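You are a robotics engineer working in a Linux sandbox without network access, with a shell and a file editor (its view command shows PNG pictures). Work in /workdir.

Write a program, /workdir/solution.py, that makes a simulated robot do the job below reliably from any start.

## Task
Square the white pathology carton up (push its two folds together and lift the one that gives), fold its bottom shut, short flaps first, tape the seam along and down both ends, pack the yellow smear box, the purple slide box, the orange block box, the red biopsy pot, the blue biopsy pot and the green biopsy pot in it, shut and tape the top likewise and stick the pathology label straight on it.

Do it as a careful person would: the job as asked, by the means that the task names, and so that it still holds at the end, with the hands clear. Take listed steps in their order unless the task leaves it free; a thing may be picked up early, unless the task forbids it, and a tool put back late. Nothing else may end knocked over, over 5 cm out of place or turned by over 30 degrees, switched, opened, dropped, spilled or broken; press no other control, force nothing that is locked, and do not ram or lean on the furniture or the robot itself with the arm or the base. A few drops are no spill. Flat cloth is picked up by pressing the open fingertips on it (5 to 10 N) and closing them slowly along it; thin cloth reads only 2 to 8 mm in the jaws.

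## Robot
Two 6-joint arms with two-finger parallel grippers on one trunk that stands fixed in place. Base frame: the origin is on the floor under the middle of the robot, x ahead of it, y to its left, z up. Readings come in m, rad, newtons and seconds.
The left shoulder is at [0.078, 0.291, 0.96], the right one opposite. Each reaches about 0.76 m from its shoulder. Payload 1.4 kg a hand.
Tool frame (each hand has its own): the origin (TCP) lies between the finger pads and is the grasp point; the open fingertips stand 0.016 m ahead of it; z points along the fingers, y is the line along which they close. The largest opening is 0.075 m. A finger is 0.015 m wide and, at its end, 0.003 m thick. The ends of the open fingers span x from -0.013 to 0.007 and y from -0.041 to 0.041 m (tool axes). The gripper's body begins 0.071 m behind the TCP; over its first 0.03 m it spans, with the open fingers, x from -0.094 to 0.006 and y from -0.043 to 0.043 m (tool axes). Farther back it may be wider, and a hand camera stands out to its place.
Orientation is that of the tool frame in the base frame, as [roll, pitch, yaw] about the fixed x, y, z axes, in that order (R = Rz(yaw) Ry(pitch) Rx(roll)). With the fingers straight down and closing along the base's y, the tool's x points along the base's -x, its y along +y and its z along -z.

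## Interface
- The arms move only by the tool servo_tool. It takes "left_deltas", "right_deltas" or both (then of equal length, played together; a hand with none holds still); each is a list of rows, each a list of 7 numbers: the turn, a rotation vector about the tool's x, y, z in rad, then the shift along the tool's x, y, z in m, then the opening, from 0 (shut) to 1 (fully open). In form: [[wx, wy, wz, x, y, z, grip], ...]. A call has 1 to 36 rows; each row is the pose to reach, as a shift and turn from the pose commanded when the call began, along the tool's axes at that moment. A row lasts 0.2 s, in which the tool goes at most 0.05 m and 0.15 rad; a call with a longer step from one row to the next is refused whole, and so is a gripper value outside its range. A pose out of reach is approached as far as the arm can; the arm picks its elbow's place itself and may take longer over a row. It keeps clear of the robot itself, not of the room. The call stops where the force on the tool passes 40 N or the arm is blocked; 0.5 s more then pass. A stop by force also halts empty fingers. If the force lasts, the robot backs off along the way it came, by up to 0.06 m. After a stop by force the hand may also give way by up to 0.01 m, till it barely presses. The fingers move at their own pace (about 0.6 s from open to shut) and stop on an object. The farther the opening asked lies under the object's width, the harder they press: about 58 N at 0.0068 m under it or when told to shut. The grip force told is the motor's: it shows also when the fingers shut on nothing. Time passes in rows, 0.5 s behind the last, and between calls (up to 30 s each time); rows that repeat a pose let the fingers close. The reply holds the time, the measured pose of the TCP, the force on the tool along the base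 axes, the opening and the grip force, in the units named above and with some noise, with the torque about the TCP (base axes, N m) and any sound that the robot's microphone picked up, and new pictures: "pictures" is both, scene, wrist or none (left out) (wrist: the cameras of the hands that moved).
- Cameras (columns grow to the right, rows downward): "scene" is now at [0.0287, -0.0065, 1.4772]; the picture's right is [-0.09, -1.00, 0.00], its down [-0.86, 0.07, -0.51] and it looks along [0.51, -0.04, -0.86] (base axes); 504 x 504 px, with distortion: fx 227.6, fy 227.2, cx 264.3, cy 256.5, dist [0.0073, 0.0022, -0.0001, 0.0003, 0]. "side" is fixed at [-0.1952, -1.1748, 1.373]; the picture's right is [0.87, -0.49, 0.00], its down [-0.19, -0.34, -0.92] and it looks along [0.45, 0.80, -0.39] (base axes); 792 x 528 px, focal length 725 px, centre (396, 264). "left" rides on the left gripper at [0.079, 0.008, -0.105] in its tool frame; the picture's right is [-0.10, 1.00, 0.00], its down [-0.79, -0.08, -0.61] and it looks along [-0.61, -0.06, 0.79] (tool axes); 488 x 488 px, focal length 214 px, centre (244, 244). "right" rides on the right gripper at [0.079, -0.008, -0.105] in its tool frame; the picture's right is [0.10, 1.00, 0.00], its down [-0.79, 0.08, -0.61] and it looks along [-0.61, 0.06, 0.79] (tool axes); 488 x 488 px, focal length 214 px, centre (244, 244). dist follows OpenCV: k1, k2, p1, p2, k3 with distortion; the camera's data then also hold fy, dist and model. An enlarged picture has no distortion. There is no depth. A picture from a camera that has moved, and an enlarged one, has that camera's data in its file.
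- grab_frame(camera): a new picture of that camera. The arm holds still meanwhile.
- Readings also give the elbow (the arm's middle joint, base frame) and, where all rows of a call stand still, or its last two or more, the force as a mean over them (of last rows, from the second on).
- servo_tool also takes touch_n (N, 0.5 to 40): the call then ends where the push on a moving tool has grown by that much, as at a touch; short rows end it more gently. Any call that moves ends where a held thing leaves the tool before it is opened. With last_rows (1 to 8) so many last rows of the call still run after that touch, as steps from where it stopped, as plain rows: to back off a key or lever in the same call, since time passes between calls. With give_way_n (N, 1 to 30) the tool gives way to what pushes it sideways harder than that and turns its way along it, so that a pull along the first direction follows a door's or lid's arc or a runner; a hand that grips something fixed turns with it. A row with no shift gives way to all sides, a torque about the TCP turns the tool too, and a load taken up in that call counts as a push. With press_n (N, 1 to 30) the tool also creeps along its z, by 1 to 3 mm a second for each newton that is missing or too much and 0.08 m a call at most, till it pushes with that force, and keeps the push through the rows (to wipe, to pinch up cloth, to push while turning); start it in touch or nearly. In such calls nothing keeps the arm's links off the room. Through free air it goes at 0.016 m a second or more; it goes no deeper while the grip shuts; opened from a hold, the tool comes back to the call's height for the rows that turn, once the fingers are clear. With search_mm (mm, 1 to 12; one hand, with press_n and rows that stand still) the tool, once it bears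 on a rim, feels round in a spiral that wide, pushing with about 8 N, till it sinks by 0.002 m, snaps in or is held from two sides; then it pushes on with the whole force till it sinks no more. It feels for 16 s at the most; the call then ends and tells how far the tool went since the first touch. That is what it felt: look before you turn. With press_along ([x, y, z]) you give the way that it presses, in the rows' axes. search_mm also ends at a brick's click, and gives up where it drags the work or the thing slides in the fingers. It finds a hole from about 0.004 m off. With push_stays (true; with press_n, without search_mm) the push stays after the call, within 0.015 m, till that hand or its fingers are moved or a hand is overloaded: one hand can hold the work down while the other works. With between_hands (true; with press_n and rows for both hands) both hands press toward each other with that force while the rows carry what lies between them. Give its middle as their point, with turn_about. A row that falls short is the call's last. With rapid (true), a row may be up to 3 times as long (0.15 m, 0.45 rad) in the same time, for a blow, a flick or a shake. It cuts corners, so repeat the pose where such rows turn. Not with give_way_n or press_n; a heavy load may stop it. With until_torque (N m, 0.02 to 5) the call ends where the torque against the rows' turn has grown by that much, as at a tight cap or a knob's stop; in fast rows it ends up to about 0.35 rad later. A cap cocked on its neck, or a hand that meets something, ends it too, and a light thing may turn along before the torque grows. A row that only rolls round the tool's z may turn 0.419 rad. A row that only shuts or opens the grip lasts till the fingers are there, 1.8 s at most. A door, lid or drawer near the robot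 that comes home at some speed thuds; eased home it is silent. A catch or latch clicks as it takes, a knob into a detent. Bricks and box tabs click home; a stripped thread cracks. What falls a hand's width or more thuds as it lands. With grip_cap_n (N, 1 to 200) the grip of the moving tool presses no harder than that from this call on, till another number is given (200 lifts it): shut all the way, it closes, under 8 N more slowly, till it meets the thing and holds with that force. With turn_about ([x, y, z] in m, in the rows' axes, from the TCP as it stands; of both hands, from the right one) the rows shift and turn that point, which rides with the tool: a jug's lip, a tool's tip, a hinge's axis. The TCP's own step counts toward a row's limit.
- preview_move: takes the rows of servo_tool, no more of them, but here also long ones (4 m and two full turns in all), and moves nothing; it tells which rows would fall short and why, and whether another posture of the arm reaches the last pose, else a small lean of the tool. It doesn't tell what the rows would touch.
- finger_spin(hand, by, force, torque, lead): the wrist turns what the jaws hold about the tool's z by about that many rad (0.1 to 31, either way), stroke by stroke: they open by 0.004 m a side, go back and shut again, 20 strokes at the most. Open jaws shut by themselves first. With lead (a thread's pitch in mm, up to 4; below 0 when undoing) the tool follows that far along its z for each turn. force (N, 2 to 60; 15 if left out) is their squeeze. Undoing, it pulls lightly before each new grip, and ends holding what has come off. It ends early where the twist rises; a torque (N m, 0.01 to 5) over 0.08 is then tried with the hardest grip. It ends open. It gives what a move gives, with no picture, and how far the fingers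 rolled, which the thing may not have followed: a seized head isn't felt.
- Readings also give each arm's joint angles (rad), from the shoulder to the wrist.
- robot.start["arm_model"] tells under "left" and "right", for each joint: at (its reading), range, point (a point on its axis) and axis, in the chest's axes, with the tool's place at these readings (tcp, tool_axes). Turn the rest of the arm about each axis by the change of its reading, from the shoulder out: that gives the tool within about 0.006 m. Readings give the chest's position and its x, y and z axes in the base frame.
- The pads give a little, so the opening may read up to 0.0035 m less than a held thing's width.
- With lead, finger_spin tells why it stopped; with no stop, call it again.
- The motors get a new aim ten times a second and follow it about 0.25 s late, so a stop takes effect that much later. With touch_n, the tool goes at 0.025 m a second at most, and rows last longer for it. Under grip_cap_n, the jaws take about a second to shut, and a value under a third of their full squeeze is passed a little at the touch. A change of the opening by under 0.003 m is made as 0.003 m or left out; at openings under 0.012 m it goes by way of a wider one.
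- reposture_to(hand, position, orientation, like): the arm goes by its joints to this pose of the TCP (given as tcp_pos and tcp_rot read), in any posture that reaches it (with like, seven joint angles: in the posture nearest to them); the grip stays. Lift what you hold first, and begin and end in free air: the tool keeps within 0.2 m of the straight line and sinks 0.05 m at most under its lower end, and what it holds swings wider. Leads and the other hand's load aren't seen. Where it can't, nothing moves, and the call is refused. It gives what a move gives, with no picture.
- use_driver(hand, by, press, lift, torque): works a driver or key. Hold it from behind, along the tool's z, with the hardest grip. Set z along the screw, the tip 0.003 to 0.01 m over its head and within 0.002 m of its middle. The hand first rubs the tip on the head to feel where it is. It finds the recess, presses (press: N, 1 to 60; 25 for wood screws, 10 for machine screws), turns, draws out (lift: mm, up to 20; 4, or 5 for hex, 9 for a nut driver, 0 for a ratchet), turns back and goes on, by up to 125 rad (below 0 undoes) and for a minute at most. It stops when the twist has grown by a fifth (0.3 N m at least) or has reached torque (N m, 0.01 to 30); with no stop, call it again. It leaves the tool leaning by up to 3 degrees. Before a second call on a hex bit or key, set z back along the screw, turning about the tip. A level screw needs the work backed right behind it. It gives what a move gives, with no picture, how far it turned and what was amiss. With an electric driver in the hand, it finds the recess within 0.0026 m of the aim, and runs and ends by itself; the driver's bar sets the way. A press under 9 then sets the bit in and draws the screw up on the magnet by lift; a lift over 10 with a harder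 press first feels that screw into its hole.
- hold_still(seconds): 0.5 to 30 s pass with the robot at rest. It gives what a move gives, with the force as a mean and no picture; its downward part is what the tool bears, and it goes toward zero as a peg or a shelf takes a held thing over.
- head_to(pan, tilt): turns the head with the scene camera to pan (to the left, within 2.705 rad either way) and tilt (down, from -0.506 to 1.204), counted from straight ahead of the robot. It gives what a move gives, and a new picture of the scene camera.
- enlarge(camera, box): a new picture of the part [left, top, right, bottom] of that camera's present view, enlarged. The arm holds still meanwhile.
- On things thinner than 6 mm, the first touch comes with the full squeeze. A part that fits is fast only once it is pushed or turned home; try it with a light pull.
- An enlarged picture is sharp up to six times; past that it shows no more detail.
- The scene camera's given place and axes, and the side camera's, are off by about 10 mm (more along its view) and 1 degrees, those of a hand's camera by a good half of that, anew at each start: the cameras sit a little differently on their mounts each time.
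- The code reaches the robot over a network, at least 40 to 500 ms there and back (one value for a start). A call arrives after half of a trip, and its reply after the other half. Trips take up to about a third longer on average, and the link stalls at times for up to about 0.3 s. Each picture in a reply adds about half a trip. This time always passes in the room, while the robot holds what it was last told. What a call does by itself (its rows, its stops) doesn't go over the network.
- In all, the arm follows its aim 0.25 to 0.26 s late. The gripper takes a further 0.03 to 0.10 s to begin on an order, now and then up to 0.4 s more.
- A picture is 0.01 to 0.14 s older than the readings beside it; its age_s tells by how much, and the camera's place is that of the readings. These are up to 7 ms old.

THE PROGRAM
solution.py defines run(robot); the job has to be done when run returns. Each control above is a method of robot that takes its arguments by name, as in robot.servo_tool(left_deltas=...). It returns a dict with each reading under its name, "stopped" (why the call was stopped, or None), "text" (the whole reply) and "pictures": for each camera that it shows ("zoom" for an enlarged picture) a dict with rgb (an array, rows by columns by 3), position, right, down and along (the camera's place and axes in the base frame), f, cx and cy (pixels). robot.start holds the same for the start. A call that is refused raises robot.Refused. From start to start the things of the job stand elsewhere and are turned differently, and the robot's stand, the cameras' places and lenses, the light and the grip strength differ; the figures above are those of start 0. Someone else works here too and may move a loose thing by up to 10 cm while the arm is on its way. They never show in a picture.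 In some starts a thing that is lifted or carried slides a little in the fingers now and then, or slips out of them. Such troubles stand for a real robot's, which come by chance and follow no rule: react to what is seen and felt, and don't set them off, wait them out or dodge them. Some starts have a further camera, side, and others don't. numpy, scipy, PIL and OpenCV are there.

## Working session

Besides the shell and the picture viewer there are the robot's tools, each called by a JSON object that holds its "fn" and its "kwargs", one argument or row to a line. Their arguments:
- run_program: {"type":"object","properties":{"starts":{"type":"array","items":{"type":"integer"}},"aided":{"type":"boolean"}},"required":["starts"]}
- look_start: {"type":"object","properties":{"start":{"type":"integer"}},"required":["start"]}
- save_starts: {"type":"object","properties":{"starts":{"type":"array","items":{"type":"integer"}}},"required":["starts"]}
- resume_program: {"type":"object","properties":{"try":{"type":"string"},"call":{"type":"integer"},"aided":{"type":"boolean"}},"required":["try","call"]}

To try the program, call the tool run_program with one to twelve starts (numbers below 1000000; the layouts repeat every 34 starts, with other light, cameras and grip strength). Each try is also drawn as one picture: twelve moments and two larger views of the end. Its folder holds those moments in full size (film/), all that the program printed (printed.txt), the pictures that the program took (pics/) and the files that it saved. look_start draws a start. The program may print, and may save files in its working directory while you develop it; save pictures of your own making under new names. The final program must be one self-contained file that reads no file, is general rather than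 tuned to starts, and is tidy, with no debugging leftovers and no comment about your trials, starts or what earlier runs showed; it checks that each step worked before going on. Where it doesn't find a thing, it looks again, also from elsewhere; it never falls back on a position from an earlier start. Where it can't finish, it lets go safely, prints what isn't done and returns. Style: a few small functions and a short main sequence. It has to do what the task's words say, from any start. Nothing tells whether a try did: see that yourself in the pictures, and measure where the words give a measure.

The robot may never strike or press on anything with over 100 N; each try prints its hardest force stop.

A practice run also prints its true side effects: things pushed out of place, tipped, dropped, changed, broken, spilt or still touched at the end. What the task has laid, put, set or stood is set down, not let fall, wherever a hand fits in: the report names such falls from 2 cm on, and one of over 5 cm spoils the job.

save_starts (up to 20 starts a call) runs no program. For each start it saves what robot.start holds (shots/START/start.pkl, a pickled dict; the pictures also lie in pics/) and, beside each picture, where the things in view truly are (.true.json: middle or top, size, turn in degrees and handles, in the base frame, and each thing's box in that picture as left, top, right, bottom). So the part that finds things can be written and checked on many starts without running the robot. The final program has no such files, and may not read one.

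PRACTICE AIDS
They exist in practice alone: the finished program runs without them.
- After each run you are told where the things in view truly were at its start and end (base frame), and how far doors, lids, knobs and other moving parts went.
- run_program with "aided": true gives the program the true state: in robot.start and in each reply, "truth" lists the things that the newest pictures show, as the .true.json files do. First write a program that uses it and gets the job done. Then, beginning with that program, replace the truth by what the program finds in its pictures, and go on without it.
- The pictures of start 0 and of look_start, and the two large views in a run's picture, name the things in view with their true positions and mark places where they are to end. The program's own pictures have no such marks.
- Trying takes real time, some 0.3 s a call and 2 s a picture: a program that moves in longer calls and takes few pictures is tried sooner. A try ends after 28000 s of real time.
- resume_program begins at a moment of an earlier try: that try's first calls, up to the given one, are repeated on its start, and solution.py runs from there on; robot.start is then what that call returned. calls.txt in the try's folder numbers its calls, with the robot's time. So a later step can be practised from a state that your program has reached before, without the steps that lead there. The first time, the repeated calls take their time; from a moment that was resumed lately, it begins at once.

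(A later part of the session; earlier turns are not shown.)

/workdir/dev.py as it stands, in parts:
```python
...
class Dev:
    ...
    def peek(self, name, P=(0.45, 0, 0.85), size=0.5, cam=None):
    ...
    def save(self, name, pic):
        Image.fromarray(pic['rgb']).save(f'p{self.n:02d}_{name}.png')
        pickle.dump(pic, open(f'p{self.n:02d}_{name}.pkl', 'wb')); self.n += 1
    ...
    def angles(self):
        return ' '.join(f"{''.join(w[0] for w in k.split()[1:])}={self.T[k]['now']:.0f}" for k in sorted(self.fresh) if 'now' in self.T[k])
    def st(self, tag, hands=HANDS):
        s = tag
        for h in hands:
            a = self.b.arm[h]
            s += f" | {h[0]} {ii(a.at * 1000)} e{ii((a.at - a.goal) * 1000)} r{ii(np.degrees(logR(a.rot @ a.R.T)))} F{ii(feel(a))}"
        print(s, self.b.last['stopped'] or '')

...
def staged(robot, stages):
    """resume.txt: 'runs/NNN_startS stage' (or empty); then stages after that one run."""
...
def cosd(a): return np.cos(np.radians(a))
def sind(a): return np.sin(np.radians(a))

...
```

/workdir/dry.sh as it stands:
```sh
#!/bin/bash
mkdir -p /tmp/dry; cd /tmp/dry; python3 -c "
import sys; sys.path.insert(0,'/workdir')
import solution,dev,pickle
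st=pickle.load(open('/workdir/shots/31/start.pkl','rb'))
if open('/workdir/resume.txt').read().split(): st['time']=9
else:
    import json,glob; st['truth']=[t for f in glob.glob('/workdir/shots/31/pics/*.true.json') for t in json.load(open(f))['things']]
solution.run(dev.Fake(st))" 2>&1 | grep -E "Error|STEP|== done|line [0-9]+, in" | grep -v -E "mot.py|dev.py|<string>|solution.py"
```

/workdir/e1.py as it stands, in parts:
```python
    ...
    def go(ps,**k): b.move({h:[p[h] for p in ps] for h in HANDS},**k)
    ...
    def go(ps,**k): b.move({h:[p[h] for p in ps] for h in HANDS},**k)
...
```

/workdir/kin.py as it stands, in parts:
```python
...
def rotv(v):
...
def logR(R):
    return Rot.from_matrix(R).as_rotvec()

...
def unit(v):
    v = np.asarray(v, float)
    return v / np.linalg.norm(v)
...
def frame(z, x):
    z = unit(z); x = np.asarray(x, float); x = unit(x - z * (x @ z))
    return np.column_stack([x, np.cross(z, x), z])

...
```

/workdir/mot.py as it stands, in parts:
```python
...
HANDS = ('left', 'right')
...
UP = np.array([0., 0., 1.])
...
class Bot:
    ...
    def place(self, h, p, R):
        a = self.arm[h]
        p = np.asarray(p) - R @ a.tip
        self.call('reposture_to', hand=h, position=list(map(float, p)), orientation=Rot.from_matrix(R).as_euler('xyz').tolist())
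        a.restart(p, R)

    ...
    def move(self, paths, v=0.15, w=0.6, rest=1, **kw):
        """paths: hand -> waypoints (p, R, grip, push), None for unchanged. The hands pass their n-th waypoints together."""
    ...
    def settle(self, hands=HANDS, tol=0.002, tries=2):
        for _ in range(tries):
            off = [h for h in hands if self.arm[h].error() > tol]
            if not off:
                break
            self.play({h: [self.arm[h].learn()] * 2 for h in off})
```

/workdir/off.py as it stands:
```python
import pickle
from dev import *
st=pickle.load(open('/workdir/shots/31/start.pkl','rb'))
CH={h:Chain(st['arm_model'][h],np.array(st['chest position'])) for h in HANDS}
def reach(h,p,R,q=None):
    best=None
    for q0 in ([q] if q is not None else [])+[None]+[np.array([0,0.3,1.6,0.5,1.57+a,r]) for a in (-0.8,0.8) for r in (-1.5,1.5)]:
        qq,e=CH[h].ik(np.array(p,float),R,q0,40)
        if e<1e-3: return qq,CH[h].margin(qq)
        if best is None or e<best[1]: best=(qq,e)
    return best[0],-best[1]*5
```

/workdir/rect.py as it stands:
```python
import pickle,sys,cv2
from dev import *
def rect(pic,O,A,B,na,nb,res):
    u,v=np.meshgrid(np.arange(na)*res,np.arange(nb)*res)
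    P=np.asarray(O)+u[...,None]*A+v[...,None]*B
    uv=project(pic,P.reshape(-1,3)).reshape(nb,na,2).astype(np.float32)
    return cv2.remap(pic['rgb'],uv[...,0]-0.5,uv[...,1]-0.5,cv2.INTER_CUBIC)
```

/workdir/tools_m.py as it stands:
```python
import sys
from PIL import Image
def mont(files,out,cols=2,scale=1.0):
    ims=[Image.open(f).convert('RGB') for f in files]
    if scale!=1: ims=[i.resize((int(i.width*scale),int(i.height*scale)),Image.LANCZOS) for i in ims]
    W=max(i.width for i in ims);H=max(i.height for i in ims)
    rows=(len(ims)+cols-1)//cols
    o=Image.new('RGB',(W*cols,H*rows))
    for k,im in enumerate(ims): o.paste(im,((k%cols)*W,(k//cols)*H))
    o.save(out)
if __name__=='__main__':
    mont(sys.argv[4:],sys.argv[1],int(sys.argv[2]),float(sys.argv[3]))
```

View /workdir/start0/pics/000_side.png

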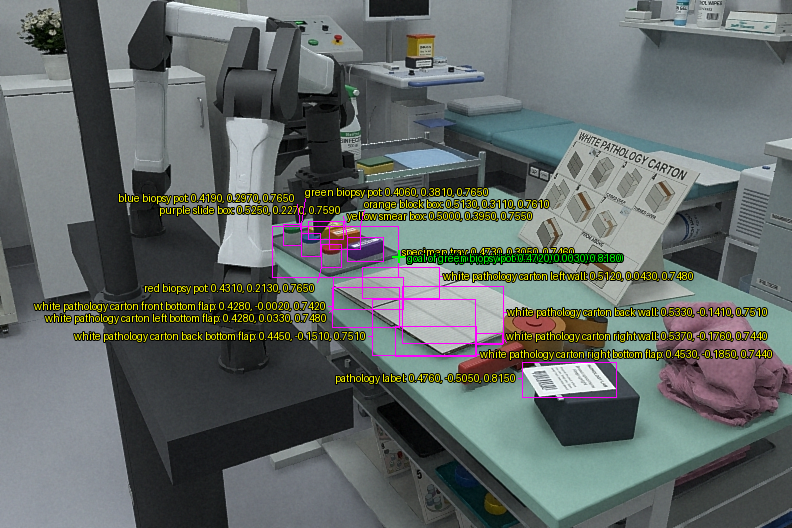

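View /workdir/start0/pics/000_scene.png

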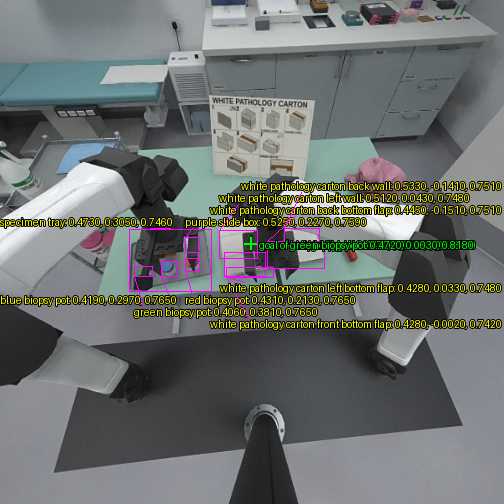

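```bash
cd /workdir && ls runs/021_start31 runs/022* ; cat shots/31/pics/000_side.true.json | head -c 5000
```

```text
runs/021_start31:
calls.txt
ck_square.pkl
film
film.png
p00_a.pkl
p00_a.png
p01_c.pkl
p01_c.png
p02_r.pkl
p02_r.png
pics
printed.txt
solution.py

runs/022_start31:
calls.txt
ck_stand.pkl
film
film.png
p00_sq.pkl
p00_sq.png
p01_tu.pkl
p01_tu.png
p02_up.pkl
p02_up.png
pics
printed.txt
solution.py
{"time_s": 0.0, "things": [{"name": "white pathology carton", "centre": [0.418, -0.034, 0.742], "size": [0.22, 0.101, 0.004], "yaw": -77.0, "tilt": 0, "foot_top_z": [0.74, 0.743], "box": [278, 317, 393, 351]}, {"name": "yellow smear box", "centre": [0.347, 0.215, 0.755], "size": [0.08, 0.04, 0.022], "yaw": 24.0, "tilt": 0, "foot_top_z": [0.744, 0.766], "box": [457, 320, 488, 361]}, {"name": "white pathology carton inside", "top": [0.375, -0.044, 0.818], "size": [0.208, 0.138], "yaw": -77.0}, {"name": "purple slide box", "centre": [0.283, 0.373, 0.759], "size": [0.082, 0.034, 0.03], "yaw": 25.0, "tilt": 0, "foot_top_z": [0.744, 0.774], "box": [573, 326, 604, 369]}, {"name": "orange block box", "centre": [0.315, 0.294, 0.761], "size": [0.062, 0.046, 0.034], "yaw": 18.0, "tilt": 0, "foot_top_z": [0.744, 0.778], "box": [511, 321, 548, 363]}, {"name": "red biopsy pot", "centre": [0.371, 0.408, 0.765], "size": [0.042, 0.042, 0.042], "yaw": 22.0, "tilt": 0, "foot_top_z": [0.744, 0.786], "box": [575, 363, 609, 405]}, {"name": "blue biopsy pot", "centre": [0.403, 0.33, 0.765], "size": [0.042, 0.042, 0.042], "yaw": 22.0, "tilt": 0, "foot_top_z": [0.744, 0.786], "box": [512, 356, 544, 398]}, {"name": "green biopsy pot", "centre": [0.435, 0.251, 0.765], "size": [0.042, 0.042, 0.042], "yaw": 22.0, "tilt": 0, "foot_top_z": [0.744, 0.786], "box": [450, 350, 481, 390]}, {"name":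 "pathology label", "centre": [0.34, -0.571, 0.815], "size": [0.076, 0.114, 0.0], "yaw": -72.0, "tilt": 0, "foot_top_z": [0.814, 0.816], "box": [114, 191, 176, 213]}, {"name": "specimen tray", "centre": [0.352, 0.309, 0.746], "size": [0.2, 0.28, 0.012], "yaw": 22.0, "tilt": 0, "foot_top_z": [0.74, 0.752], "box": [422, 319, 634, 424]}, {"name": "white pathology carton left bottom flap", "centre": [0.328, -0.019, 0.748], "handles": [[0.304, -0.049, 0.749]], "moves": "turns", "axis": [0.23, -0.97, 0.03], "pivot": [0.365, -0.01, 0.748], "now": 0.0, "shut_open": [90.0, 0.0], "box": [312, 279, 406, 316]}, {"name": "white pathology carton front bottom flap", "centre": [0.332, -0.054, 0.742], "handles": [[0.295, -0.026, 0.742]], "moves": "turns", "axis": [-0.23, 0.97, 0.0], "pivot": [0.369, -0.045, 0.742], "now": 0.0, "shut_open": [90.0, 0.0], "box": [312, 281, 406, 316]}, {"name": "white pathology carton left wall", "centre": [0.41, 0.0, 0.748], "moves": "turns", "axis": [-0.97, -0.23, 0.0], "pivot": [0.427, -0.073, 0.749], "now": 2.0, "shut_open": [90.0, 0.0], "box": [283, 298, 392, 347]}, {"name": "white pathology carton back bottom flap", "centre": [0.366, -0.2, 0.751], "handles": [[0.345, -0.242, 0.751]], "moves": "turns", "axis": [0.23, -0.97, 0.0], "pivot": [0.403, -0.191, 0.751], "now": 0.0, "shut_open": [90.0, 0.0], "box": [208, 260, 330, 297]}, {"name": "white pathology carton back wall", "centre": [0.453, -0.18, 0.751], "moves": "turns", "axis": [-0.97, -0.23, 0.0], "pivot": [0.478, -0.287, 0.749], "now": 178.0, "shut_open": [90.0, 0.0], "box": [169, 277, 312, 328]}, {"name": "white pathology carton left top flap", "centre": [0.493, 0.02, 0.748], "handles": [[0.522, 0.027, 0.748]], "moves": "turns", "axis": [-0.23, 0.97, -0.03], "pivot": [0.456, 0.011, 0.748], "now":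 0.0, "shut_open": [90.0, 0.0], "box": [259, 325, 367, 374]}]}
```

View /workdir/runs/022_start31/p00_sq.png

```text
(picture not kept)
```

```bash
cd /workdir && ls runs/ v pics; for r in 022 023 024 025 026; do echo == $r; cat runs/${r}_*/printed.txt | cut -c1-400; done
```

```text
pics:

runs/:
003_start0
004_start0
005_start0
006_start31
007_start31
008_start31
009_start31
010_start31
011_start31
012_start133
012_start167
012_start201
012_start65
012_start99
013_start31
014_start31
015_start31
016_start31
017_start31
018_start31
019_start31
020_start31
021_start31
022_start31
023_start31
024_start31
025_start31
026_start31
027_start31
028_start31
029_start65
030_start31

v:
a.png
b.png
== 022
near | l [407 97 835] e[2 -2 17] r[-2 -4 -1] F[1 -1 -4] | r [454 -160 818] e[-2 0 0] r[0 0 0] F[0 0 0] 
squeeze | l [426 84 835] e[17 4 17] r[0 -5 3] F[-3 -4 -2] | r [448 -133 821] e[-4 7 3] r[1 0 1] F[-2 2 0] 
turned | l [407 103 882] e[-13 -9 -9] r[1 3 -3] F[4 -2 1] | r [429 -94 926] e[9 18 35] r[7 -3 -1] F[-1 0 -6] 
set | l [405 104 854] e[-15 -8 -12] r[1 3 -3] F[4 -1 2] | r [434 -88 927] e[14 24 60] r[11 -4 -3] F[0 -1 -10] 
bbf=0 btf=-0 bw=124 ltf=0 lw=56 rtf=-0 rw=56 {'name': 'white pathology carton', 'centre': [0.404, 0.025, 0.742], 'size': [0.22, 0.101, 0.004], 'yaw': -83.0, 'tilt': 0, 'foot_top_z': [0.74, 0.743]} {'name': 'white pathology carton inside', 'top': [0.36, 0.02, 0.818], 'size': [0.208, 0.138], 'yaw': -83.0}
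== done stand call 38 t 79.7
== 023
near | l [404 99 818] e[-1 -1 0] r[0 0 0] F[-1 1 1] | r [457 -159 821] e[1 1 3] r[0 -1 0] F[0 0 0] 
squeeze | l [408 73 824] e[0 -7 6] r[-1 -1 -1] F[-1 -3 1] | r [447 -134 820] e[-4 6 2] r[1 0 1] F[-1 3 1] 
turned | l [419 94 903] e[-1 -18 11] r[-4 -1 0] F[0 0 0] | r [433 -88 924] e[13 24 33] r[9 -5 -1] F[-3 0 -5] 
set | l [420 97 882] e[0 -15 16] r[-4 -1 0] F[0 -2 -2] | r [434 -82 923] e[14 30 56] r[12 -3 -2] F[-2 0 -10] 
bbf=0 btf=0 bw=125 lbf=0 lw=55 rbf=-0 rtf=-0 rw=55 {'name': 'white pathology carton', 'centre': [0.418, 0.029, 0.742], 'size': [0.22, 0.101, 0.004], 'yaw': -91.0, 'tilt': 0, 'foot_top_z': [0.74, 0.743]} {'name': 'white pathology carton inside', 'top': [0.386, -0.039, 0.818], 'size': [0.208, 0.138], 'yaw': -79.0}
== done stand call 38 t 79.2
== 024
[ 0.43  -0.03   0.818] {'name': 'white pathology carton inside', 'top': [0.386, -0.039, 0.818], 'size': [0.208, 0.138], 'yaw': -79.0}
near | l [406 100 819] e[1 1 1] r[0 0 1] F[-1 0 0] | r [454 -160 818] e[-2 0 0] r[0 0 0] F[1 1 0] 
   gap 265 [ 1.3 -0.3  2.8] [-6.7  2.8  4.1]
squeeze0 | l [410 81 821] e[1 1 3] r[0 0 0] F[1 -1 -1] | r [452 -142 818] e[0 -2 0] r[0 0 0] F[1 1 -1] 
   gap 227 [-2.9  3.8  4.2] [ 6.1 -2.5 -4.9]
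squeeze3 | l [409 75 822] e[0 -4 4] r[0 -1 0] F[-2 0 2] | r [448 -135 818] e[-4 5 0] r[0 0 1] F[-2 0 1] 
   gap 214 [-2.9  2.4  6. ] [ 2.7 -1.2 -4.5]
squeeze6 | l [408 74 822] e[-1 -6 4] r[0 -1 -1] F[-1 -2 2] | r [447 -133 818] e[-5 7 0] r[1 0 1] F[-3 2 2] 
   gap 211 [-3.4  5.   4.2] [ 5.1 -4.3 -4. ]
squeeze9 | l [407 72 822] e[-2 -7 4] r[0 0 -1] F[-1 -5 2] | r [446 -133 819] e[-5 8 1] r[1 0 1] F[-3 5 1] 
   gap 209 [-3.4  6.4  3. ] [ 4.5 -5.5 -5.5]
bbf=0 bw=92 lbf=0 ltf=0 lw=88 rbf=-0 rtf=-0 rw=88 {'name': 'white pathology carton', 'centre': [0.43, -0.027, 0.742], 'size': [0.22, 0.101, 0.004], 'yaw': -78.0, 'tilt': 0, 'foot_top_z': [0.74, 0.744]}
lift | l [408 72 842] e[-1 -7 4] r[-1 -1 -1] F[-1 -5 2] | r [448 -133 838] e[-4 8 0] r[1 0 1] F[-4 5 2] 
   gap 209 [ 2.8  3.9 -8.9] [ 0.1 -3.5 -6.4]
bbf=0 bw=91 lbf=0 ltf=0 lw=89 rbf=-0 rtf=-0 rw=89 {'name': 'white pathology carton', 'centre': [0.429, -0.028, 0.742], 'size': [0.22, 0.101, 0.004], 'yaw': -79.0, 'tilt': 0, 'foot_top_z': [0.74, 0.743]}
lift | l [408 72 862] e[-1 -7 4] r[-1 -1 -1] F[-1 -5 1] | r [448 -133 859] e[-4 8 1] r[1 0 1] F[-4 5 1] 
   gap 209 [-1.8  7.2 -4.9] [ 0.9 -3.9 -5.6]
bbf=0 bw=91 lbf=0 ltf=0 lw=89 rbf=-0 rtf=-0 rw=89 {'name': 'white pathology carton', 'centre': [0.428, -0.028, 0.742], 'size': [0.22, 0.101, 0.004], 'yaw': -79.0, 'tilt': 0, 'foot_top_z': [0.74, 0.743]}
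== done pinchtest call 39 t 74.1
== 025
[ 0.43  -0.03   0.818] {'name': 'white pathology carton inside', 'top': [0.386, -0.039, 0.818], 'size': [0.208, 0.138], 'yaw': -79.0}
lift8 | l [407 78 837] e[-2 -1 -1] r[0 0 0] F[0 -7 1] | r [453 -138 843] e[2 2 5] r[0 -1 0] F[-3 7 0] 
   gap 221 [ 2.7  5.3 -8.1] [ 1.4 -5.6 -5.5]
bbf=0 bw=90 lbf=0 ltf=0 lw=90 rbf=-0 rtf=-0 rw=90 [0.429, -0.03, 0.742] 0
lift11 | l [406 78 834] e[-3 -1 -4] r[0 0 -1] F[0 -9 1] | r [453 -137 844] e[1 4 6] r[0 -1 1] F[-4 9 0] 
   gap 220 [ 2.2  8.8 -8.8] [ 0.6 -7.7 -4.5]
bbf=0 bw=89 lbf=0 ltf=0 lw=91 rbf=-0 rtf=-0 rw=91 [0.428, -0.031, 0.742] 0
lift14 | l [405 77 833] e[-3 -2 -5] r[0 1 -1] F[0 -11 2] | r [452 -136 844] e[1 5 6] r[1 -2 1] F[-5 11 1] 
   gap 218 [  2.   11.4 -10.2] [ 0.8 -9.9 -6.1]
bbf=0 bw=88 lbf=0 ltf=0 lw=92 rbf=-0 rtf=-0 rw=92 [0.429, -0.032, 0.742] 0
lift18 | l [405 77 833] e[-3 -3 -5] r[0 1 -1] F[0 -15 3] | r [451 -134 842] e[-1 6 4] r[0 -1 2] F[-5 15 1] 
   gap 215 [  1.7  14.4 -10.5] [  2.7 -12.6  -5.5]
bbf=0 bw=88 lbf=0 ltf=0 lw=92 rbf=-0 rtf=-0 rw=92 [0.43, -0.033, 0.742] 0
== done pinchtest call 47 t 88.5
== 026
camin 50 | l [405 62 883] e[-4 -18 15] r[-2 -4 -4] F[-1 -1 1] | r [437 -123 869] e[-14 18 1] r[2 2 2] F[-1 2 2] 
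bbf=0 bw=127 lbf=0 ltf=0 lw=53 rbf=-0 rtf=-0 rw=53 [0.422, -0.001, 0.779] 20
camin 68 | l [402 71 875] e[-7 -8 7] r[-1 -3 -3] F[2 -7 -1] | r [450 -135 871] e[-1 6 3] r[2 0 1] F[-2 7 0] 
bbf=-0 bw=110 lbf=0 ltf=0 lw=70 rbf=8 rtf=-0 rw=70 [0.437, 0.007, 0.748] 3
roll0 shut 68 | l [403 72 872] e[-5 -8 4] r[-1 -1 -2] F[1 -6 0] | r [444 -130 873] e[-7 11 5] r[2 3 1] F[-1 6 0] 
bbf=-1 bw=124 lbf=0 ltf=0 lw=56 rbf=1 rtf=-0 rw=56 [0.435, 0.031, 0.757] 8
roll0 shut 50 | l [407 56 883] e[-1 -23 15] r[-4 -2 -3] F[-1 2 3] | r [434 -118 873] e[-18 22 5] r[3 4 2] F[0 3 2] 
bbf=-1 bw=135 lbf=0 lw=45 rbf=1 rtf=-0 rw=45 [0.43, 0.029, 0.774] 17
== done pinchtest call 54 t 116.1
```

```bash
cd /workdir && cat >> e1.py <<'EOF'
def handpic(b,d,S):
    pic=d.cams['side']; print(pic['position'],pic['along'],pic['right'])
    b.place('left',[0.3,0.5,1.0],Rz(40)@Ry(-15)@DOWN)
    P=np.array([0.36,-0.12,0.90]); a=b.arm['right']
    v=unit((P-pic['position'])*[1,1,0]); yaw=np.degrees(np.arctan2(-v[1],-v[0]))
    out=[]
    for k,(ro,g) in enumerate([(0,1),(90,1),(0,0)]):
        R=Rz(yaw+ro-(0 if abs(yaw)<100 else 180))@DOWN
        b.go('right',P,R,g); b.settle(['right'])
        d.peek('h',P+0.11*UP,0.5); out.append((a.pos,a.rot))
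    pickle.dump(out,open('poses.pkl','wb')); print(yaw)
EOF
echo -n > resume.txt; cat > solution.py <<'EOF'
import sys; sys.path.insert(0,'/workdir')
from e1 import *
def run(robot): staged(robot,[handpic])
EOF
./dry.sh
```

```text
== done handpic call 7 t 0.0
```

{"fn": "run_program", "kwargs": {
  "starts": [31],
  "aided": true
}}

```text
start 31: the program ran to its end; ended at 17 s after 10 calls; force stops 0; side effects: none; picture: runs/031_start31/film.png
truly, at the start (base frame, m): white pathology carton middle [0.418, -0.034, 0.742], turned -77.0 degrees; yellow smear box middle [0.347, 0.215, 0.755], turned 24.0 degrees; white pathology carton inside top [0.375, -0.044, 0.818], turned -77.0 degrees; purple slide box middle [0.283, 0.373, 0.759], turned 25.0 degrees; orange block box middle [0.315, 0.294, 0.761], turned 18.0 degrees; red biopsy pot middle [0.371, 0.408, 0.765], turned 22.0 degrees; blue biopsy pot middle [0.403, 0.33, 0.765], turned 22.0 degrees; green biopsy pot middle [0.435, 0.251, 0.765], turned 22.0 degrees; pathology label middle [0.34, -0.571, 0.815], turned -72.0 degrees; specimen tray middle [0.352, 0.309, 0.746], turned 22.0 degrees; white pathology carton left bottom flap middle [0.328, -0.019, 0.748], turned to 0.0 degrees (shut 90.0, open 0.0); white pathology carton front bottom flap middle [0.332, -0.054, 0.742], turned to 0.0 degrees (shut 90.0, open 0.0); white pathology carton left wall middle [0.41, 0.0, 0.748], turned to 2.0 degrees (shut 90.0, open 0.0); white pathology carton back bottom flap middle [0.366, -0.2, 0.751], turned to 0.0 degrees (shut 90.0, open 0.0); white pathology carton back wall middle [0.453, -0.18, 0.751], turned to 178.0 degrees (shut 90.0, open 0.0); white pathology carton left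 top flap middle [0.493, 0.02, 0.748], turned to 0.0 degrees (shut 90.0, open 0.0)
truly, at the end (base frame, m): white pathology carton middle [0.418, -0.034, 0.742], turned -77.0 degrees; yellow smear box middle [0.347, 0.215, 0.755], turned 24.0 degrees; white pathology carton inside top [0.375, -0.044, 0.818], turned -77.0 degrees; purple slide box middle [0.283, 0.373, 0.759], turned 25.0 degrees; orange block box middle [0.315, 0.294, 0.761], turned 18.0 degrees; red biopsy pot middle [0.371, 0.408, 0.765], turned 22.0 degrees; blue biopsy pot middle [0.403, 0.33, 0.765], turned 22.0 degrees; green biopsy pot middle [0.435, 0.251, 0.765], turned 22.0 degrees; pathology label middle [0.34, -0.571, 0.815], turned -72.0 degrees; white pathology carton back bottom flap middle [0.366, -0.2, 0.751], turned to 0.0 degrees (shut 90.0, open 0.0); white pathology carton front bottom flap middle [0.332, -0.054, 0.742], turned to 0.0 degrees (shut 90.0, open 0.0); white pathology carton left bottom flap middle [0.328, -0.019, 0.748], turned to 0.0 degrees (shut 90.0, open 0.0); white pathology carton back wall middle [0.453, -0.18, 0.751], turned to 178.0 degrees (shut 90.0, open 0.0); white pathology carton left wall middle [0.41, 0.0, 0.748], turned to 2.0 degrees (shut 90.0, open 0.0); white pathology carton back top flap middle [0.539, -0.16, 0.751], turned to 0.0 degrees (shut 90.0, open 0.0); white pathology carton front top flap middle [0.505, -0.014, 0.742], turned to 0.0 degrees (shut 90.0, open 0.0)
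truly, parts that move: white pathology carton left bottom flap turns from 90 (shut) to 0 (open) degrees: 0 at the start, 0 to 0 on the way, 0 at the end; white pathology carton front bottom flap turns from 90 (shut) to 0 (open) degrees: 0 at the start, 0 to 0 on the way, 0 at the end; white pathology carton left wall turns from 90 (shut) to 0 (open) degrees: 2 at the start, 2 to 2 on the way, 2 at the end; white pathology carton back bottom flap turns from 90 (shut) to 0 (open) degrees: 0 at the start, 0 to 0 on the way, 0 at the end; white pathology carton back wall turns from 90 (shut) to 0 (open) degrees: 178 at the start, 178 to 178 on the way, 178 at the end; white pathology carton left top flap turns from 90 (shut) to 0 (open) degrees: 0 at the start, 0 to 0 on the way, 0 at the end; white pathology carton back top flap turns from 90 (shut) to 0 (open) degrees: 0 at the start, 0 to 0 on the way, 0 at the end; white pathology carton front top flap turns from 90 (shut) to 0 (open) degrees: 0 at the start, 0 to 0 on the way, 0 at the end
[1.114 0.612 1.315] [-0.735 -0.512 -0.445] [-0.571  0.821  0.   ]
44.15192094463939
== done handpic call 10 t 16.1
```

```bash
cd /workdir && cat > /tmp/h.py <<'EOF'
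import sys; sys.path.insert(0,'/workdir')
from rect import *
poses=pickle.load(open('runs/031_start31/poses.pkl','rb'))
ims=[]
for k,(p,R) in enumerate(poses):
    pic=pickle.load(open(f'runs/031_start31/p0{k}_h.pkl','rb'))
    v=pic['position']-p
    ax=0 if abs(R[:,1]@v)>abs(R[:,0]@v) else 1
    res=0.0006; A=R[:,ax]; B=R[:,2]
    O=p-0.13*A-0.26*B
    im=rect(pic,O,A,B,433,500,res).copy()
    im=np.clip(im.astype(float)*1.6,0,255).astype(np.uint8)
    for t in np.arange(-0.12,0.13,0.02):
        u=int((t+0.13)/res); cv2.line(im,(u,490),(u,500),(255,0,0),1)
        if abs(round(t*100))%4==0: cv2.putText(im,str(int(round(t*100))),(u-8,485),0,0.4,(255,0,0))
    for t in np.arange(-0.24,0.03,0.02):
        u=int((t+0.26)/res); cv2.line(im,(0,u),(10,u),(255,0,0),1); cv2.putText(im,str(int(round(t*100))),(12,u+4),0,0.4,(255,0,0))
    cv2.circle(im,(int(0.13/res),int(0.26/res)),2,(255,0,0),-1)
    cv2.putText(im,'xy'[ax],(400,20),0,0.7,(255,0,0))
    ims.append(im); print(R.T@unit(v))
Image.fromarray(np.hstack(ims)).save('v/a.png')
EOF
python3 /tmp/h.py
```

```text
[-0.93   0.002 -0.367]
[ 0.001 -0.932 -0.362]
[-0.93   0.004 -0.368]
```

View /workdir/v/a.png

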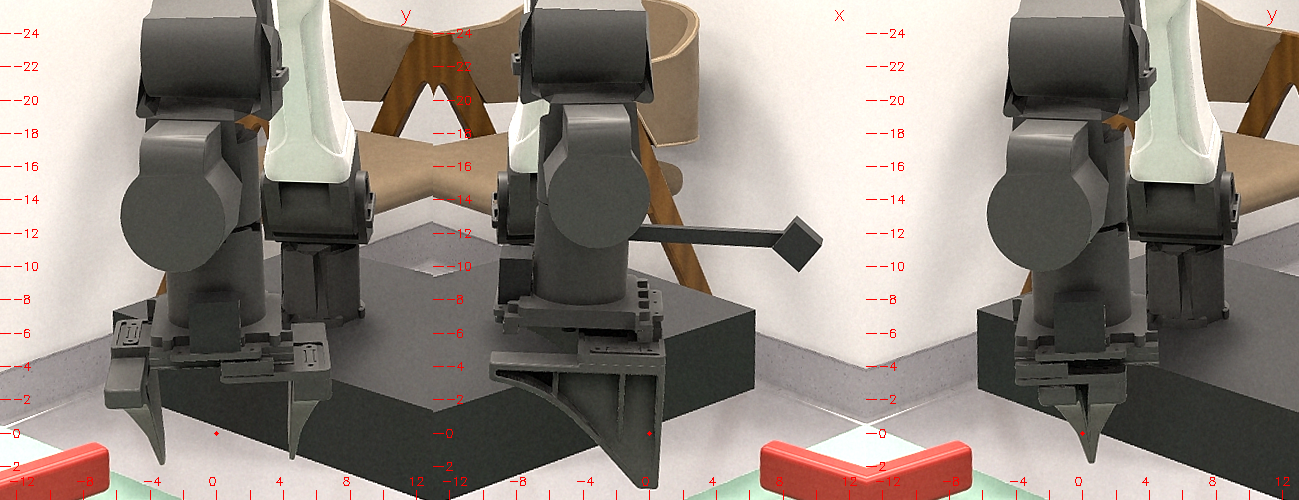

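```bash
cd /workdir; for r in 027 028 029 030; do echo == $r; cat runs/${r}_*/printed.txt | cut -c1-330; done; python3 tools_m.py v/a.png 2 0.75 runs/028_start31/p0*.png
```

```text
== 027
vert shut ['[-7 62 -103][-4 -37 0]', '[5 -73 -80][-2 40 -2]']
vert open ['[-6 72 -116][-6 -39 2]', '[17 -91 -96][-5 49 5]']
+x side down ['[34 78 -187][-14 -48 7]', '[58 -66 -183][-15 41 7]']
-x side down ['[-12 86 -146][8 -33 -2]', '[4 -51 -66][0 15 -2]']
outer face ['[4 119 -178][-1 -47 -4]', '[1 -45 -53][-2 11 -5]']
{'name': 'white pathology carton', 'centre': [0.419, -0.035, 0.742], 'size': [0.22, 0.101, 0.004], 'yaw': -76.0, 'tilt': 0, 'foot_top_z': [0.74, 0.743]}
drag | r [419 -64 753] e[-1 -14 0] r[-2 1 0] F[0 2 -9] 
{'name': 'white pathology carton', 'centre': [0.424, -0.009, 0.742], 'size': [0.22, 0.101, 0.004], 'yaw': -76.0, 'tilt': 0, 'foot_top_z': [0.74, 0.743]}
== done fric call 34 t 89.4
== 028
58 | l [411 78 852] e[2 -2 4] r[0 -1 0] F[0 -8 1] | r [457 -138 857] e[5 3 9] r[0 -3 0] F[-5 8 0] 
Traceback (most recent call last):
  File "solution.py", line 4, in run
    def run(robot): staged(robot,[square,pinchtest])
                    ~~~~~~^^^^^^^^^^^^^^^^^^^^^^^^^^
  File "/workdir/dev.py", line 69, in staged
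    f(b, d, S)
    ~^^^^^^^^^
  File "/workdir/e1.py", line 107, in pinchtest
    r=d.peek('sq',c-0.11*X if k==0 else c,0.25 if k==0 else 0.5); print(r['time'],d.angles(),d.T['C']['centre'],d.T['C']['tilt'],[d.T[k]['centre'] for k in d.fresh if 'wall' in k])
                                                                        ~^^^^^^^^
KeyError: 'time'
== 029
140 135.0 84.5
== done square call 26 t 49.4
58 | l [415 75 856] e[3 -1 8] r[0 -2 0] F[2 -10 -1] | r [461 -140 864] e[6 4 16] r[0 -4 1] F[-4 8 -1] 
bw=87 lbf=0 ltf=0 lw=93 rbf=-0 rtf=-0 rw=93 [0.433, -0.038, 0.742] 0 [[0.415, 0.076, 0.819], [0.451, -0.145, 0.819], [0.432, -0.031, 0.895]]
Traceback (most recent call last):
  File "solution.py", line 4, in run
    def run(robot): staged(robot,[square,pinchtest])
                    ~~~~~~^^^^^^^^^^^^^^^^^^^^^^^^^^
  File "/workdir/dev.py", line 70, in staged
    f(b, d, S)
    ~^^^^^^^^^
  File "/workdir/e1.py", line 104, in pinchtest
    go([poses(c,0.02,0)]); b.settle(); go([poses(c,0,0),poses(c,0,10)],v=0.03)
    ~~^^^^^^^^^^^^^^^^^^^
  File "/workdir/e1.py", line 97, in go
    def go(ps,**k): b.move({h:[p[h] for p in ps] for h in HANDS},**k)
                    ~~~~~~^^^^^^^^^^^^^^^^^^^^^^^^^^^^^^^^^^^^^^^^^^^
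  File "/workdir/mot.py", line 128, in move
    rows[h].append(a.aim(now[0] + step * t - R @ a.tip, R, grip, now[3] + more * t))
                   ~~~~~^^^^^^^^^^^^^^^^^^^^^^^^^^^^^^^^^^^^^^^^^^^^^^^^^^^^^^^^^^^
  File "/workdir/mot.py", line 44, in aim
    raise ValueError(f'{self.name} cannot reach {np.round(p, 3)} {np.round(q, 2)} {miss:.3f}')
ValueError: right cannot reach [ 0.456 -0.179  0.823] [-0.07  0.65  2.06  0.28  0.29 -2.06] 0.039
== 030
-x 5 0.09 ['[34 -15 -110][-26 -2 6]', '[-34 12 -48][27 2 6]']
-x 20 0.34 ['[30 -31 -113][-20 3 8]', '[-31 4 -68][27 7 9]']
-x 27 0.45 ['[33 -29 -111][-16 3 9]', '[-29 -2 -80][25 7 10]']
-x 34 0.56 ['[33 -34 -107][-15 5 9]', '[-33 -7 -83][27 9 11]']
-x 42 0.67 ['[24 -44 -96][-5 14 10]', '[-30 -21 -81][25 15 12]']
+x -20 -0.34 ['[26 -6 -91][-23 2 3]', '[-18 -4 -52][20 4 3]']
+x -35 -0.57 ['[23 2 -95][-22 3 2]', '[-13 -11 -63][10 5 1]']
== done fric call 38 t 81.5
```

View /workdir/v/a.png

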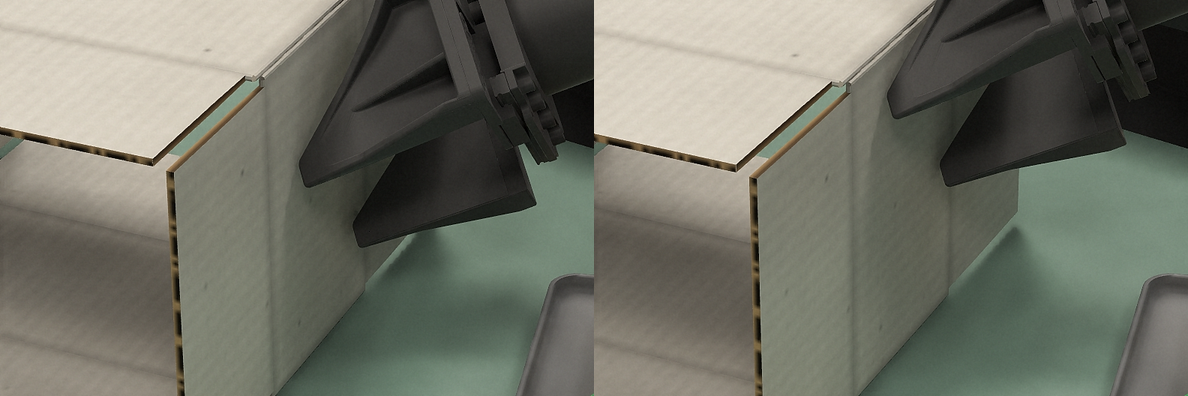

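```bash
cd /workdir && cat > /tmp/r.py <<'EOF'
import sys; sys.path.insert(0,'/workdir')
from off import *
for z in (0.818,0.97):
  print('z',z)
  for yc in (0,-0.1):
    for x in (0.26,0.30,0.34,0.38,0.42,0.46,0.5):
        ok=[]
        for psi in range(-30,101,10):
            R=Ry(-psi)@DOWN
            m=min(reach(h,[x,yc+s*0.11,z],R)[1] for h,s in (('left',1),('right',-1)))
            if m>0.04: ok.append(psi)
        print(yc,x,(ok[0],ok[-1]) if ok else None)
EOF
python3 /tmp/r.py
```

```text
z 0.818
0 0.26 (-30, 80)
0 0.3 (-30, 70)
0 0.34 (-30, 70)
0 0.38 (-20, 70)
0 0.42 (-10, 70)
0 0.46 (-10, 80)
0 0.5 (0, 80)
-0.1 0.26 (-30, 40)
-0.1 0.3 (-30, 50)
-0.1 0.34 (-20, 60)
-0.1 0.38 (-10, 70)
-0.1 0.42 (0, 70)
-0.1 0.46 (10, 70)
-0.1 0.5 (20, 70)
z 0.97
0 0.26 (-10, 90)
0 0.3 (-10, 90)
0 0.34 (0, 90)
0 0.38 (0, 90)
0 0.42 (10, 90)
0 0.46 (10, 90)
0 0.5 (20, 90)
-0.1 0.26 (0, 80)
-0.1 0.3 (0, 80)
-0.1 0.34 (10, 80)
-0.1 0.38 (10, 90)
-0.1 0.42 (20, 90)
-0.1 0.46 (20, 90)
-0.1 0.5 (30, 90)
```

```bash
cd /workdir && cat > e2.py <<'EOF'
from e1 import *
SIDES=(('left',-1),('right',1))
def both(b,ps,**k): return b.move({h:[p[h] for p in ps] for h in HANDS},**k)
def raise_up(b,d,S,M,c,yaw1,c1,psi0=68,psi1=2):
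    """lying tube, M=[X right, Y forward, Z up], c centre -> stands at c1 (xy) with its near end up"""
    for h in HANDS: b.arm[h].tip=np.zeros(3)
    def hands(M,g,psi,grip,push=0):
        X,Y,Z=M.T; z=sind(psi)*Y-cosd(psi)*Z
        return {h:(g+s*0.1105*X,frame(z,-cosd(psi)*Y-sind(psi)*Z),grip,-push*UP) for h,s in SIDES}
    X,Y,Z=M.T; g=c-0.118*Y
    both(b,[hands(M,g-0.06*Y+0.12*UP,45,1),hands(M,g-0.05*Y,psi0,1)]); b.settle()
    both(b,[hands(M,g,psi0,1)],v=0.08); b.settle(); d.st('at'); d.peek('at',c,0.6)
    both(b,[hands(M,g,psi0,0)],rest=7,grip_cap_n=15); d.st('gripped'); print([b.arm[h].width for h in HANDS],b.last['left_grip_force'])
    f=[]
    for dz in (0.05,0.03):
        both(b,[hands(M,g+dz*UP,psi0,0)],v=0.04,rest=3); f.append([b.arm[h].force[2] for h in HANDS]); d.st('weigh')
    print('w',np.mean(f,0)); d.peek('lift',c,0.6); print(d.angles(),d.T['C'])
    M1=Rz(yaw1); w=logR(M1@M.T); g1=np.r_[c1,0.74+0.1265+0.118]
    def arc(al): return np.array([-0.2445*cosd(al)+0.078*sind(al),0.2445*sind(al)+0.078*cosd(al)])
    def point(al):
        y,z=arc(al)-arc(90); return g1+y*M1[:,1]+z*UP
    turn=psi0-psi1; path=[]
    for t in np.linspace(0,1,8)[1:]:
        p=g+(point(turn)-g)*t; p[2]=point(turn*t)[2]+0.02
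        path.append(hands(rotv(w*t)@M,p,psi0-turn*t,0))
    both(b,path,v=0.1,w=0.5); d.st('turned'); d.peek('turned',np.r_[c1,0.87],0.6); print(d.angles(),d.T['C'])
    both(b,[hands(M1,point(turn),psi1,0,1)],v=0.04,grip_cap_n=4,rest=4)
    both(b,[hands(M1,point(al),psi1+(al-turn)*0.3,0,2) for al in np.linspace(turn,90,5)],v=0.05); d.st('level'); d.peek('level',np.r_[c1,0.87],0.6); print(d.angles(),d.T['C'])
    psi=psi1+(90-turn)*0.3
    both(b,[hands(M1,g1,psi,0.6)],rest=3,grip_cap_n=200)
    both(b,[hands(M1,g1+0.05*UP,psi+15,0.6)]); d.peek('free',np.r_[c1,0.87],0.6); print(d.angles(),d.T['C'])
def stand(b,d,S):
    raise_up(b,d,S,S['M'],S['c'],-90,[0.40,-0.02])
EOF
echo -n "runs/021_start31 square" > resume.txt; cat > solution.py <<'EOF'
import sys; sys.path.insert(0,'/workdir')
from e2 import *
def run(robot): staged(robot,[square,stand])
EOF
./dry.sh
```

```text
  File "/workdir/e2.py", line 33, in stand
  File "/workdir/e2.py", line 11, in raise_up
  File "/workdir/e2.py", line 3, in both
    raise ValueError(f'{self.name} cannot reach {np.round(p, 3)} {np.round(q, 2)} {miss:.3f}')
ValueError: right cannot reach [ 0.284 -0.171  0.842] [ 0.82 -0.24  3.05 -0.76  2.12  0.31] 0.032
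```

```bash
cd /workdir && cat > /tmp/l.py <<'EOF'
import json,glob,pickle,numpy as np
for s in range(34):
    T={}
    for f in glob.glob(f'shots/{s}/pics/*.true.json'):
        for t in json.load(open(f))['things']: T[t['name']]=t
    def f(n):
        for k in T:
            if n(k): t=T[k]; c=t.get('centre',t.get('top')); return f"{c[0]:.2f} {c[1]:+.2f} {t.get('yaw',0):+4.0f}"
        return '-'
    cam=json.load(open(f'shots/{s}/pics/000_side.json'))
    print(s,'C',f(lambda k:k=='white pathology carton'),'| tray',f(lambda k:'tray' in k),'| gun',f(lambda k:'gun' in k or 'dispenser' in k),'| lab',f(lambda k:k=='pathology label'),'| cam',np.round(cam['position'][:2],1))
print(list(T))
EOF
python3 /tmp/l.py
```

```text
0 C - | tray 0.47 +0.30 -172 | gun - | lab 0.48 -0.51 -110 | cam [-0.2 -1.2]
1 C 0.45 +0.09   -6 | tray - | gun - | lab 0.49 -0.44  -85 | cam [0.2 1. ]
2 C 0.47 +0.02  -79 | tray 0.43 +0.34  +26 | gun - | lab 0.46 -0.51  -99 | cam [ 0.6 -0.9]
3 C 0.45 +0.06  -98 | tray - | gun - | lab 0.49 -0.46 -106 | cam [ 0.3 -0.9]
4 C 0.37 +0.01  -93 | tray 0.42 +0.29  +80 | gun - | lab 0.38 -0.58  -61 | cam [0.2 0.9]
5 C 0.45 +0.14  -74 | tray 0.44 +0.51 +147 | gun - | lab 0.45 -0.37  -86 | cam [ 0.3 -0.8]
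6 C 0.45 +0.07  -72 | tray 0.40 +0.37  -12 | gun - | lab 0.42 -0.46  -75 | cam [0.2 1. ]
7 C 0.50 +0.11 -102 | tray - | gun - | lab 0.53 -0.41  -90 | cam [-0.1  0.8]
8 C 0.46 -0.01 -104 | tray - | gun - | lab 0.43 -0.54 -106 | cam [ 0.4 -1. ]
9 C 0.48 +0.03  -83 | tray - | gun - | lab 0.49 -0.51 -106 | cam [ 0.6 -1. ]
10 C 0.42 -0.00  -95 | tray - | gun - | lab 0.41 -0.51  -73 | cam [0.2 0.9]
11 C 0.46 -0.03  -90 | tray - | gun - | lab 0.46 -0.54  -90 | cam [-0.3 -1.6]
12 C 0.45 +0.15  -88 | tray 0.40 +0.45  -87 | gun - | lab 0.40 -0.43  -73 | cam [0.3 1. ]
13 C 0.49 +0.01 -106 | tray - | gun - | lab 0.48 -0.51 -101 | cam [ 0.3 -0.3]
14 C 0.47 +0.03  -78 | tray - | gun - | lab 0.49 -0.50  -81 | cam [ 0.2 -1.3]
15 C 0.46 +0.12  -90 | tray 0.48 +0.43  -61 | gun - | lab 0.46 -0.39  -90 | cam [ 0.  -0.8]
16 C 0.48 -0.02 -103 | tray - | gun - | lab 0.49 -0.57  -73 | cam [ 0. -1.]
17 C 0.51 +0.04  -94 | tray 0.48 +0.33 -124 | gun - | lab 0.43 -0.52 -121 | cam [0.5 1. ]
18 C 0.50 +0.05  -78 | tray - | gun 0.48 -0.27   -6 | lab 0.48 -0.47 -100 | cam [ 0.1 -0.8]
19 C 0.35 +0.12 -107 | tray - | gun - | lab 0.31 -0.40 -117 | cam [0.4 1.4]
20 C 0.36 +0.17  -90 | tray 0.34 +0.50  -95 | gun - | lab 0.36 -0.34  -90 | cam [0.1 1. ]
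21 C 0.51 -0.01 -108 | tray - | gun - | lab 0.46 -0.54  -91 | cam [-0.  -0.9]
22 C 0.43 +0.01  -86 | tray - | gun - | lab 0.46 -0.53  -91 | cam [-0.  -1.2]
23 C 0.52 -0.03  -91 | tray 0.53 +0.30  -14 | gun - | lab 0.49 -0.55  -81 | cam [0.6 1. ]
24 C 0.48 +0.05  -67 | tray - | gun - | lab 0.40 -0.51 -104 | cam [ 0.1 -1.3]
25 C - | tray - | gun - | lab 0.55 -0.39 -114 | cam [ 0.6 -1.3]
26 C 0.40 +0.14 -123 | tray 0.37 +0.46 -104 | gun - | lab 0.40 -0.44  -64 | cam [ 0.2 -0.9]
27 C 0.47 +0.07  -72 | tray - | gun - | lab 0.49 -0.47  -96 | cam [ 0.3 -0.9]
28 C 0.46 +0.05  -84 | tray - | gun - | lab 0.47 -0.45 -107 | cam [-0.1 -1.2]
29 C 0.51 +0.01  -85 | tray - | gun - | lab 0.54 -0.51 -103 | cam [ 0.1 -0.9]
30 C - | tray 0.39 +0.47 +159 | gun - | lab 0.38 -0.41  -72 | cam [ 0.4 -0.9]
31 C 0.42 -0.03  -77 | tray 0.35 +0.31  +22 | gun - | lab 0.34 -0.57  -72 | cam [1.1 0.6]
32 C 0.41 +0.13 -106 | tray - | gun - | lab 0.40 -0.42  -82 | cam [-0.3  0.8]
33 C 0.54 +0.07 -123 | tray - | gun - | lab 0.47 -0.43 -120 | cam [0.2 1.3]
['white pathology carton', 'yellow smear box', 'white pathology carton inside', 'purple slide box', 'orange block box', 'red biopsy pot', 'blue biopsy pot', 'green biopsy pot', 'pathology label', 'white pathology carton back bottom flap', 'white pathology carton right bottom flap', 'white pathology carton back wall', 'white pathology carton front bottom flap', 'white pathology carton left bottom flap', 'white pathology carton back top flap', 'white pathology carton left wall']
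```

```bash
cd /workdir && cat >> e2.py <<'EOF'
def sync(d,S):
    t=d.T['C']; S['M']=Rz(t['yaw']); S['c']=np.array(t['centre'])+0.076*UP
def sq2(b,d,S):
    M,c=S['M'],S['c']; X,Y,Z=M.T
    for h in HANDS: b.arm[h].tip=np.array([-0.003,0,0.016])
    def poses(M,c,gap,push,gam=66,psi=25):
        X,Y,Z=M.T; e=sind(psi)*Y-cosd(psi)*Z; n=-cosd(psi)*Y-sind(psi)*Z
        return {h:(c+s*(0.112+gap)*X,frame(cosd(gam)*e-sind(gam)*s*X,n),0,-s*push*X) for h,s in SIDES}
    def rep(tag):
        d.st(tag); d.peek(tag,c,0.5); print('   ',d.angles(),d.T['C']['centre'],d.T['C']['yaw'],d.T['C']['tilt'])
    both(b,[poses(M,c+0.1*UP,0.05,0,40),poses(M,c,0.02,0)]); b.settle()
    both(b,[poses(M,c,0,0),poses(M,c,0,7)],v=0.03); rep('sq')
    c=np.array([0.49,-0.01,c[2]]); M=Rz(-90)
    both(b,[poses(M,c,0,7)],v=0.05); rep('slid')
    both(b,[poses(M,c+0.03*UP,0,7)],v=0.05); rep('lift')
    both(b,[poses(M,c,0,7),poses(M,c,0,0),poses(M,c,0.03,0)],v=0.05); both(b,[poses(M,c+0.13*UP,0.05,0,20)]); rep('off'); sync(d,S)
EOF
cat > solution.py <<'EOF'
import sys; sys.path.insert(0,'/workdir')
from e2 import *
def run(robot): staged(robot,[square,sq2])
EOF
./dry.sh
```

```text
== done sq2 call 37 t 55.2
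```

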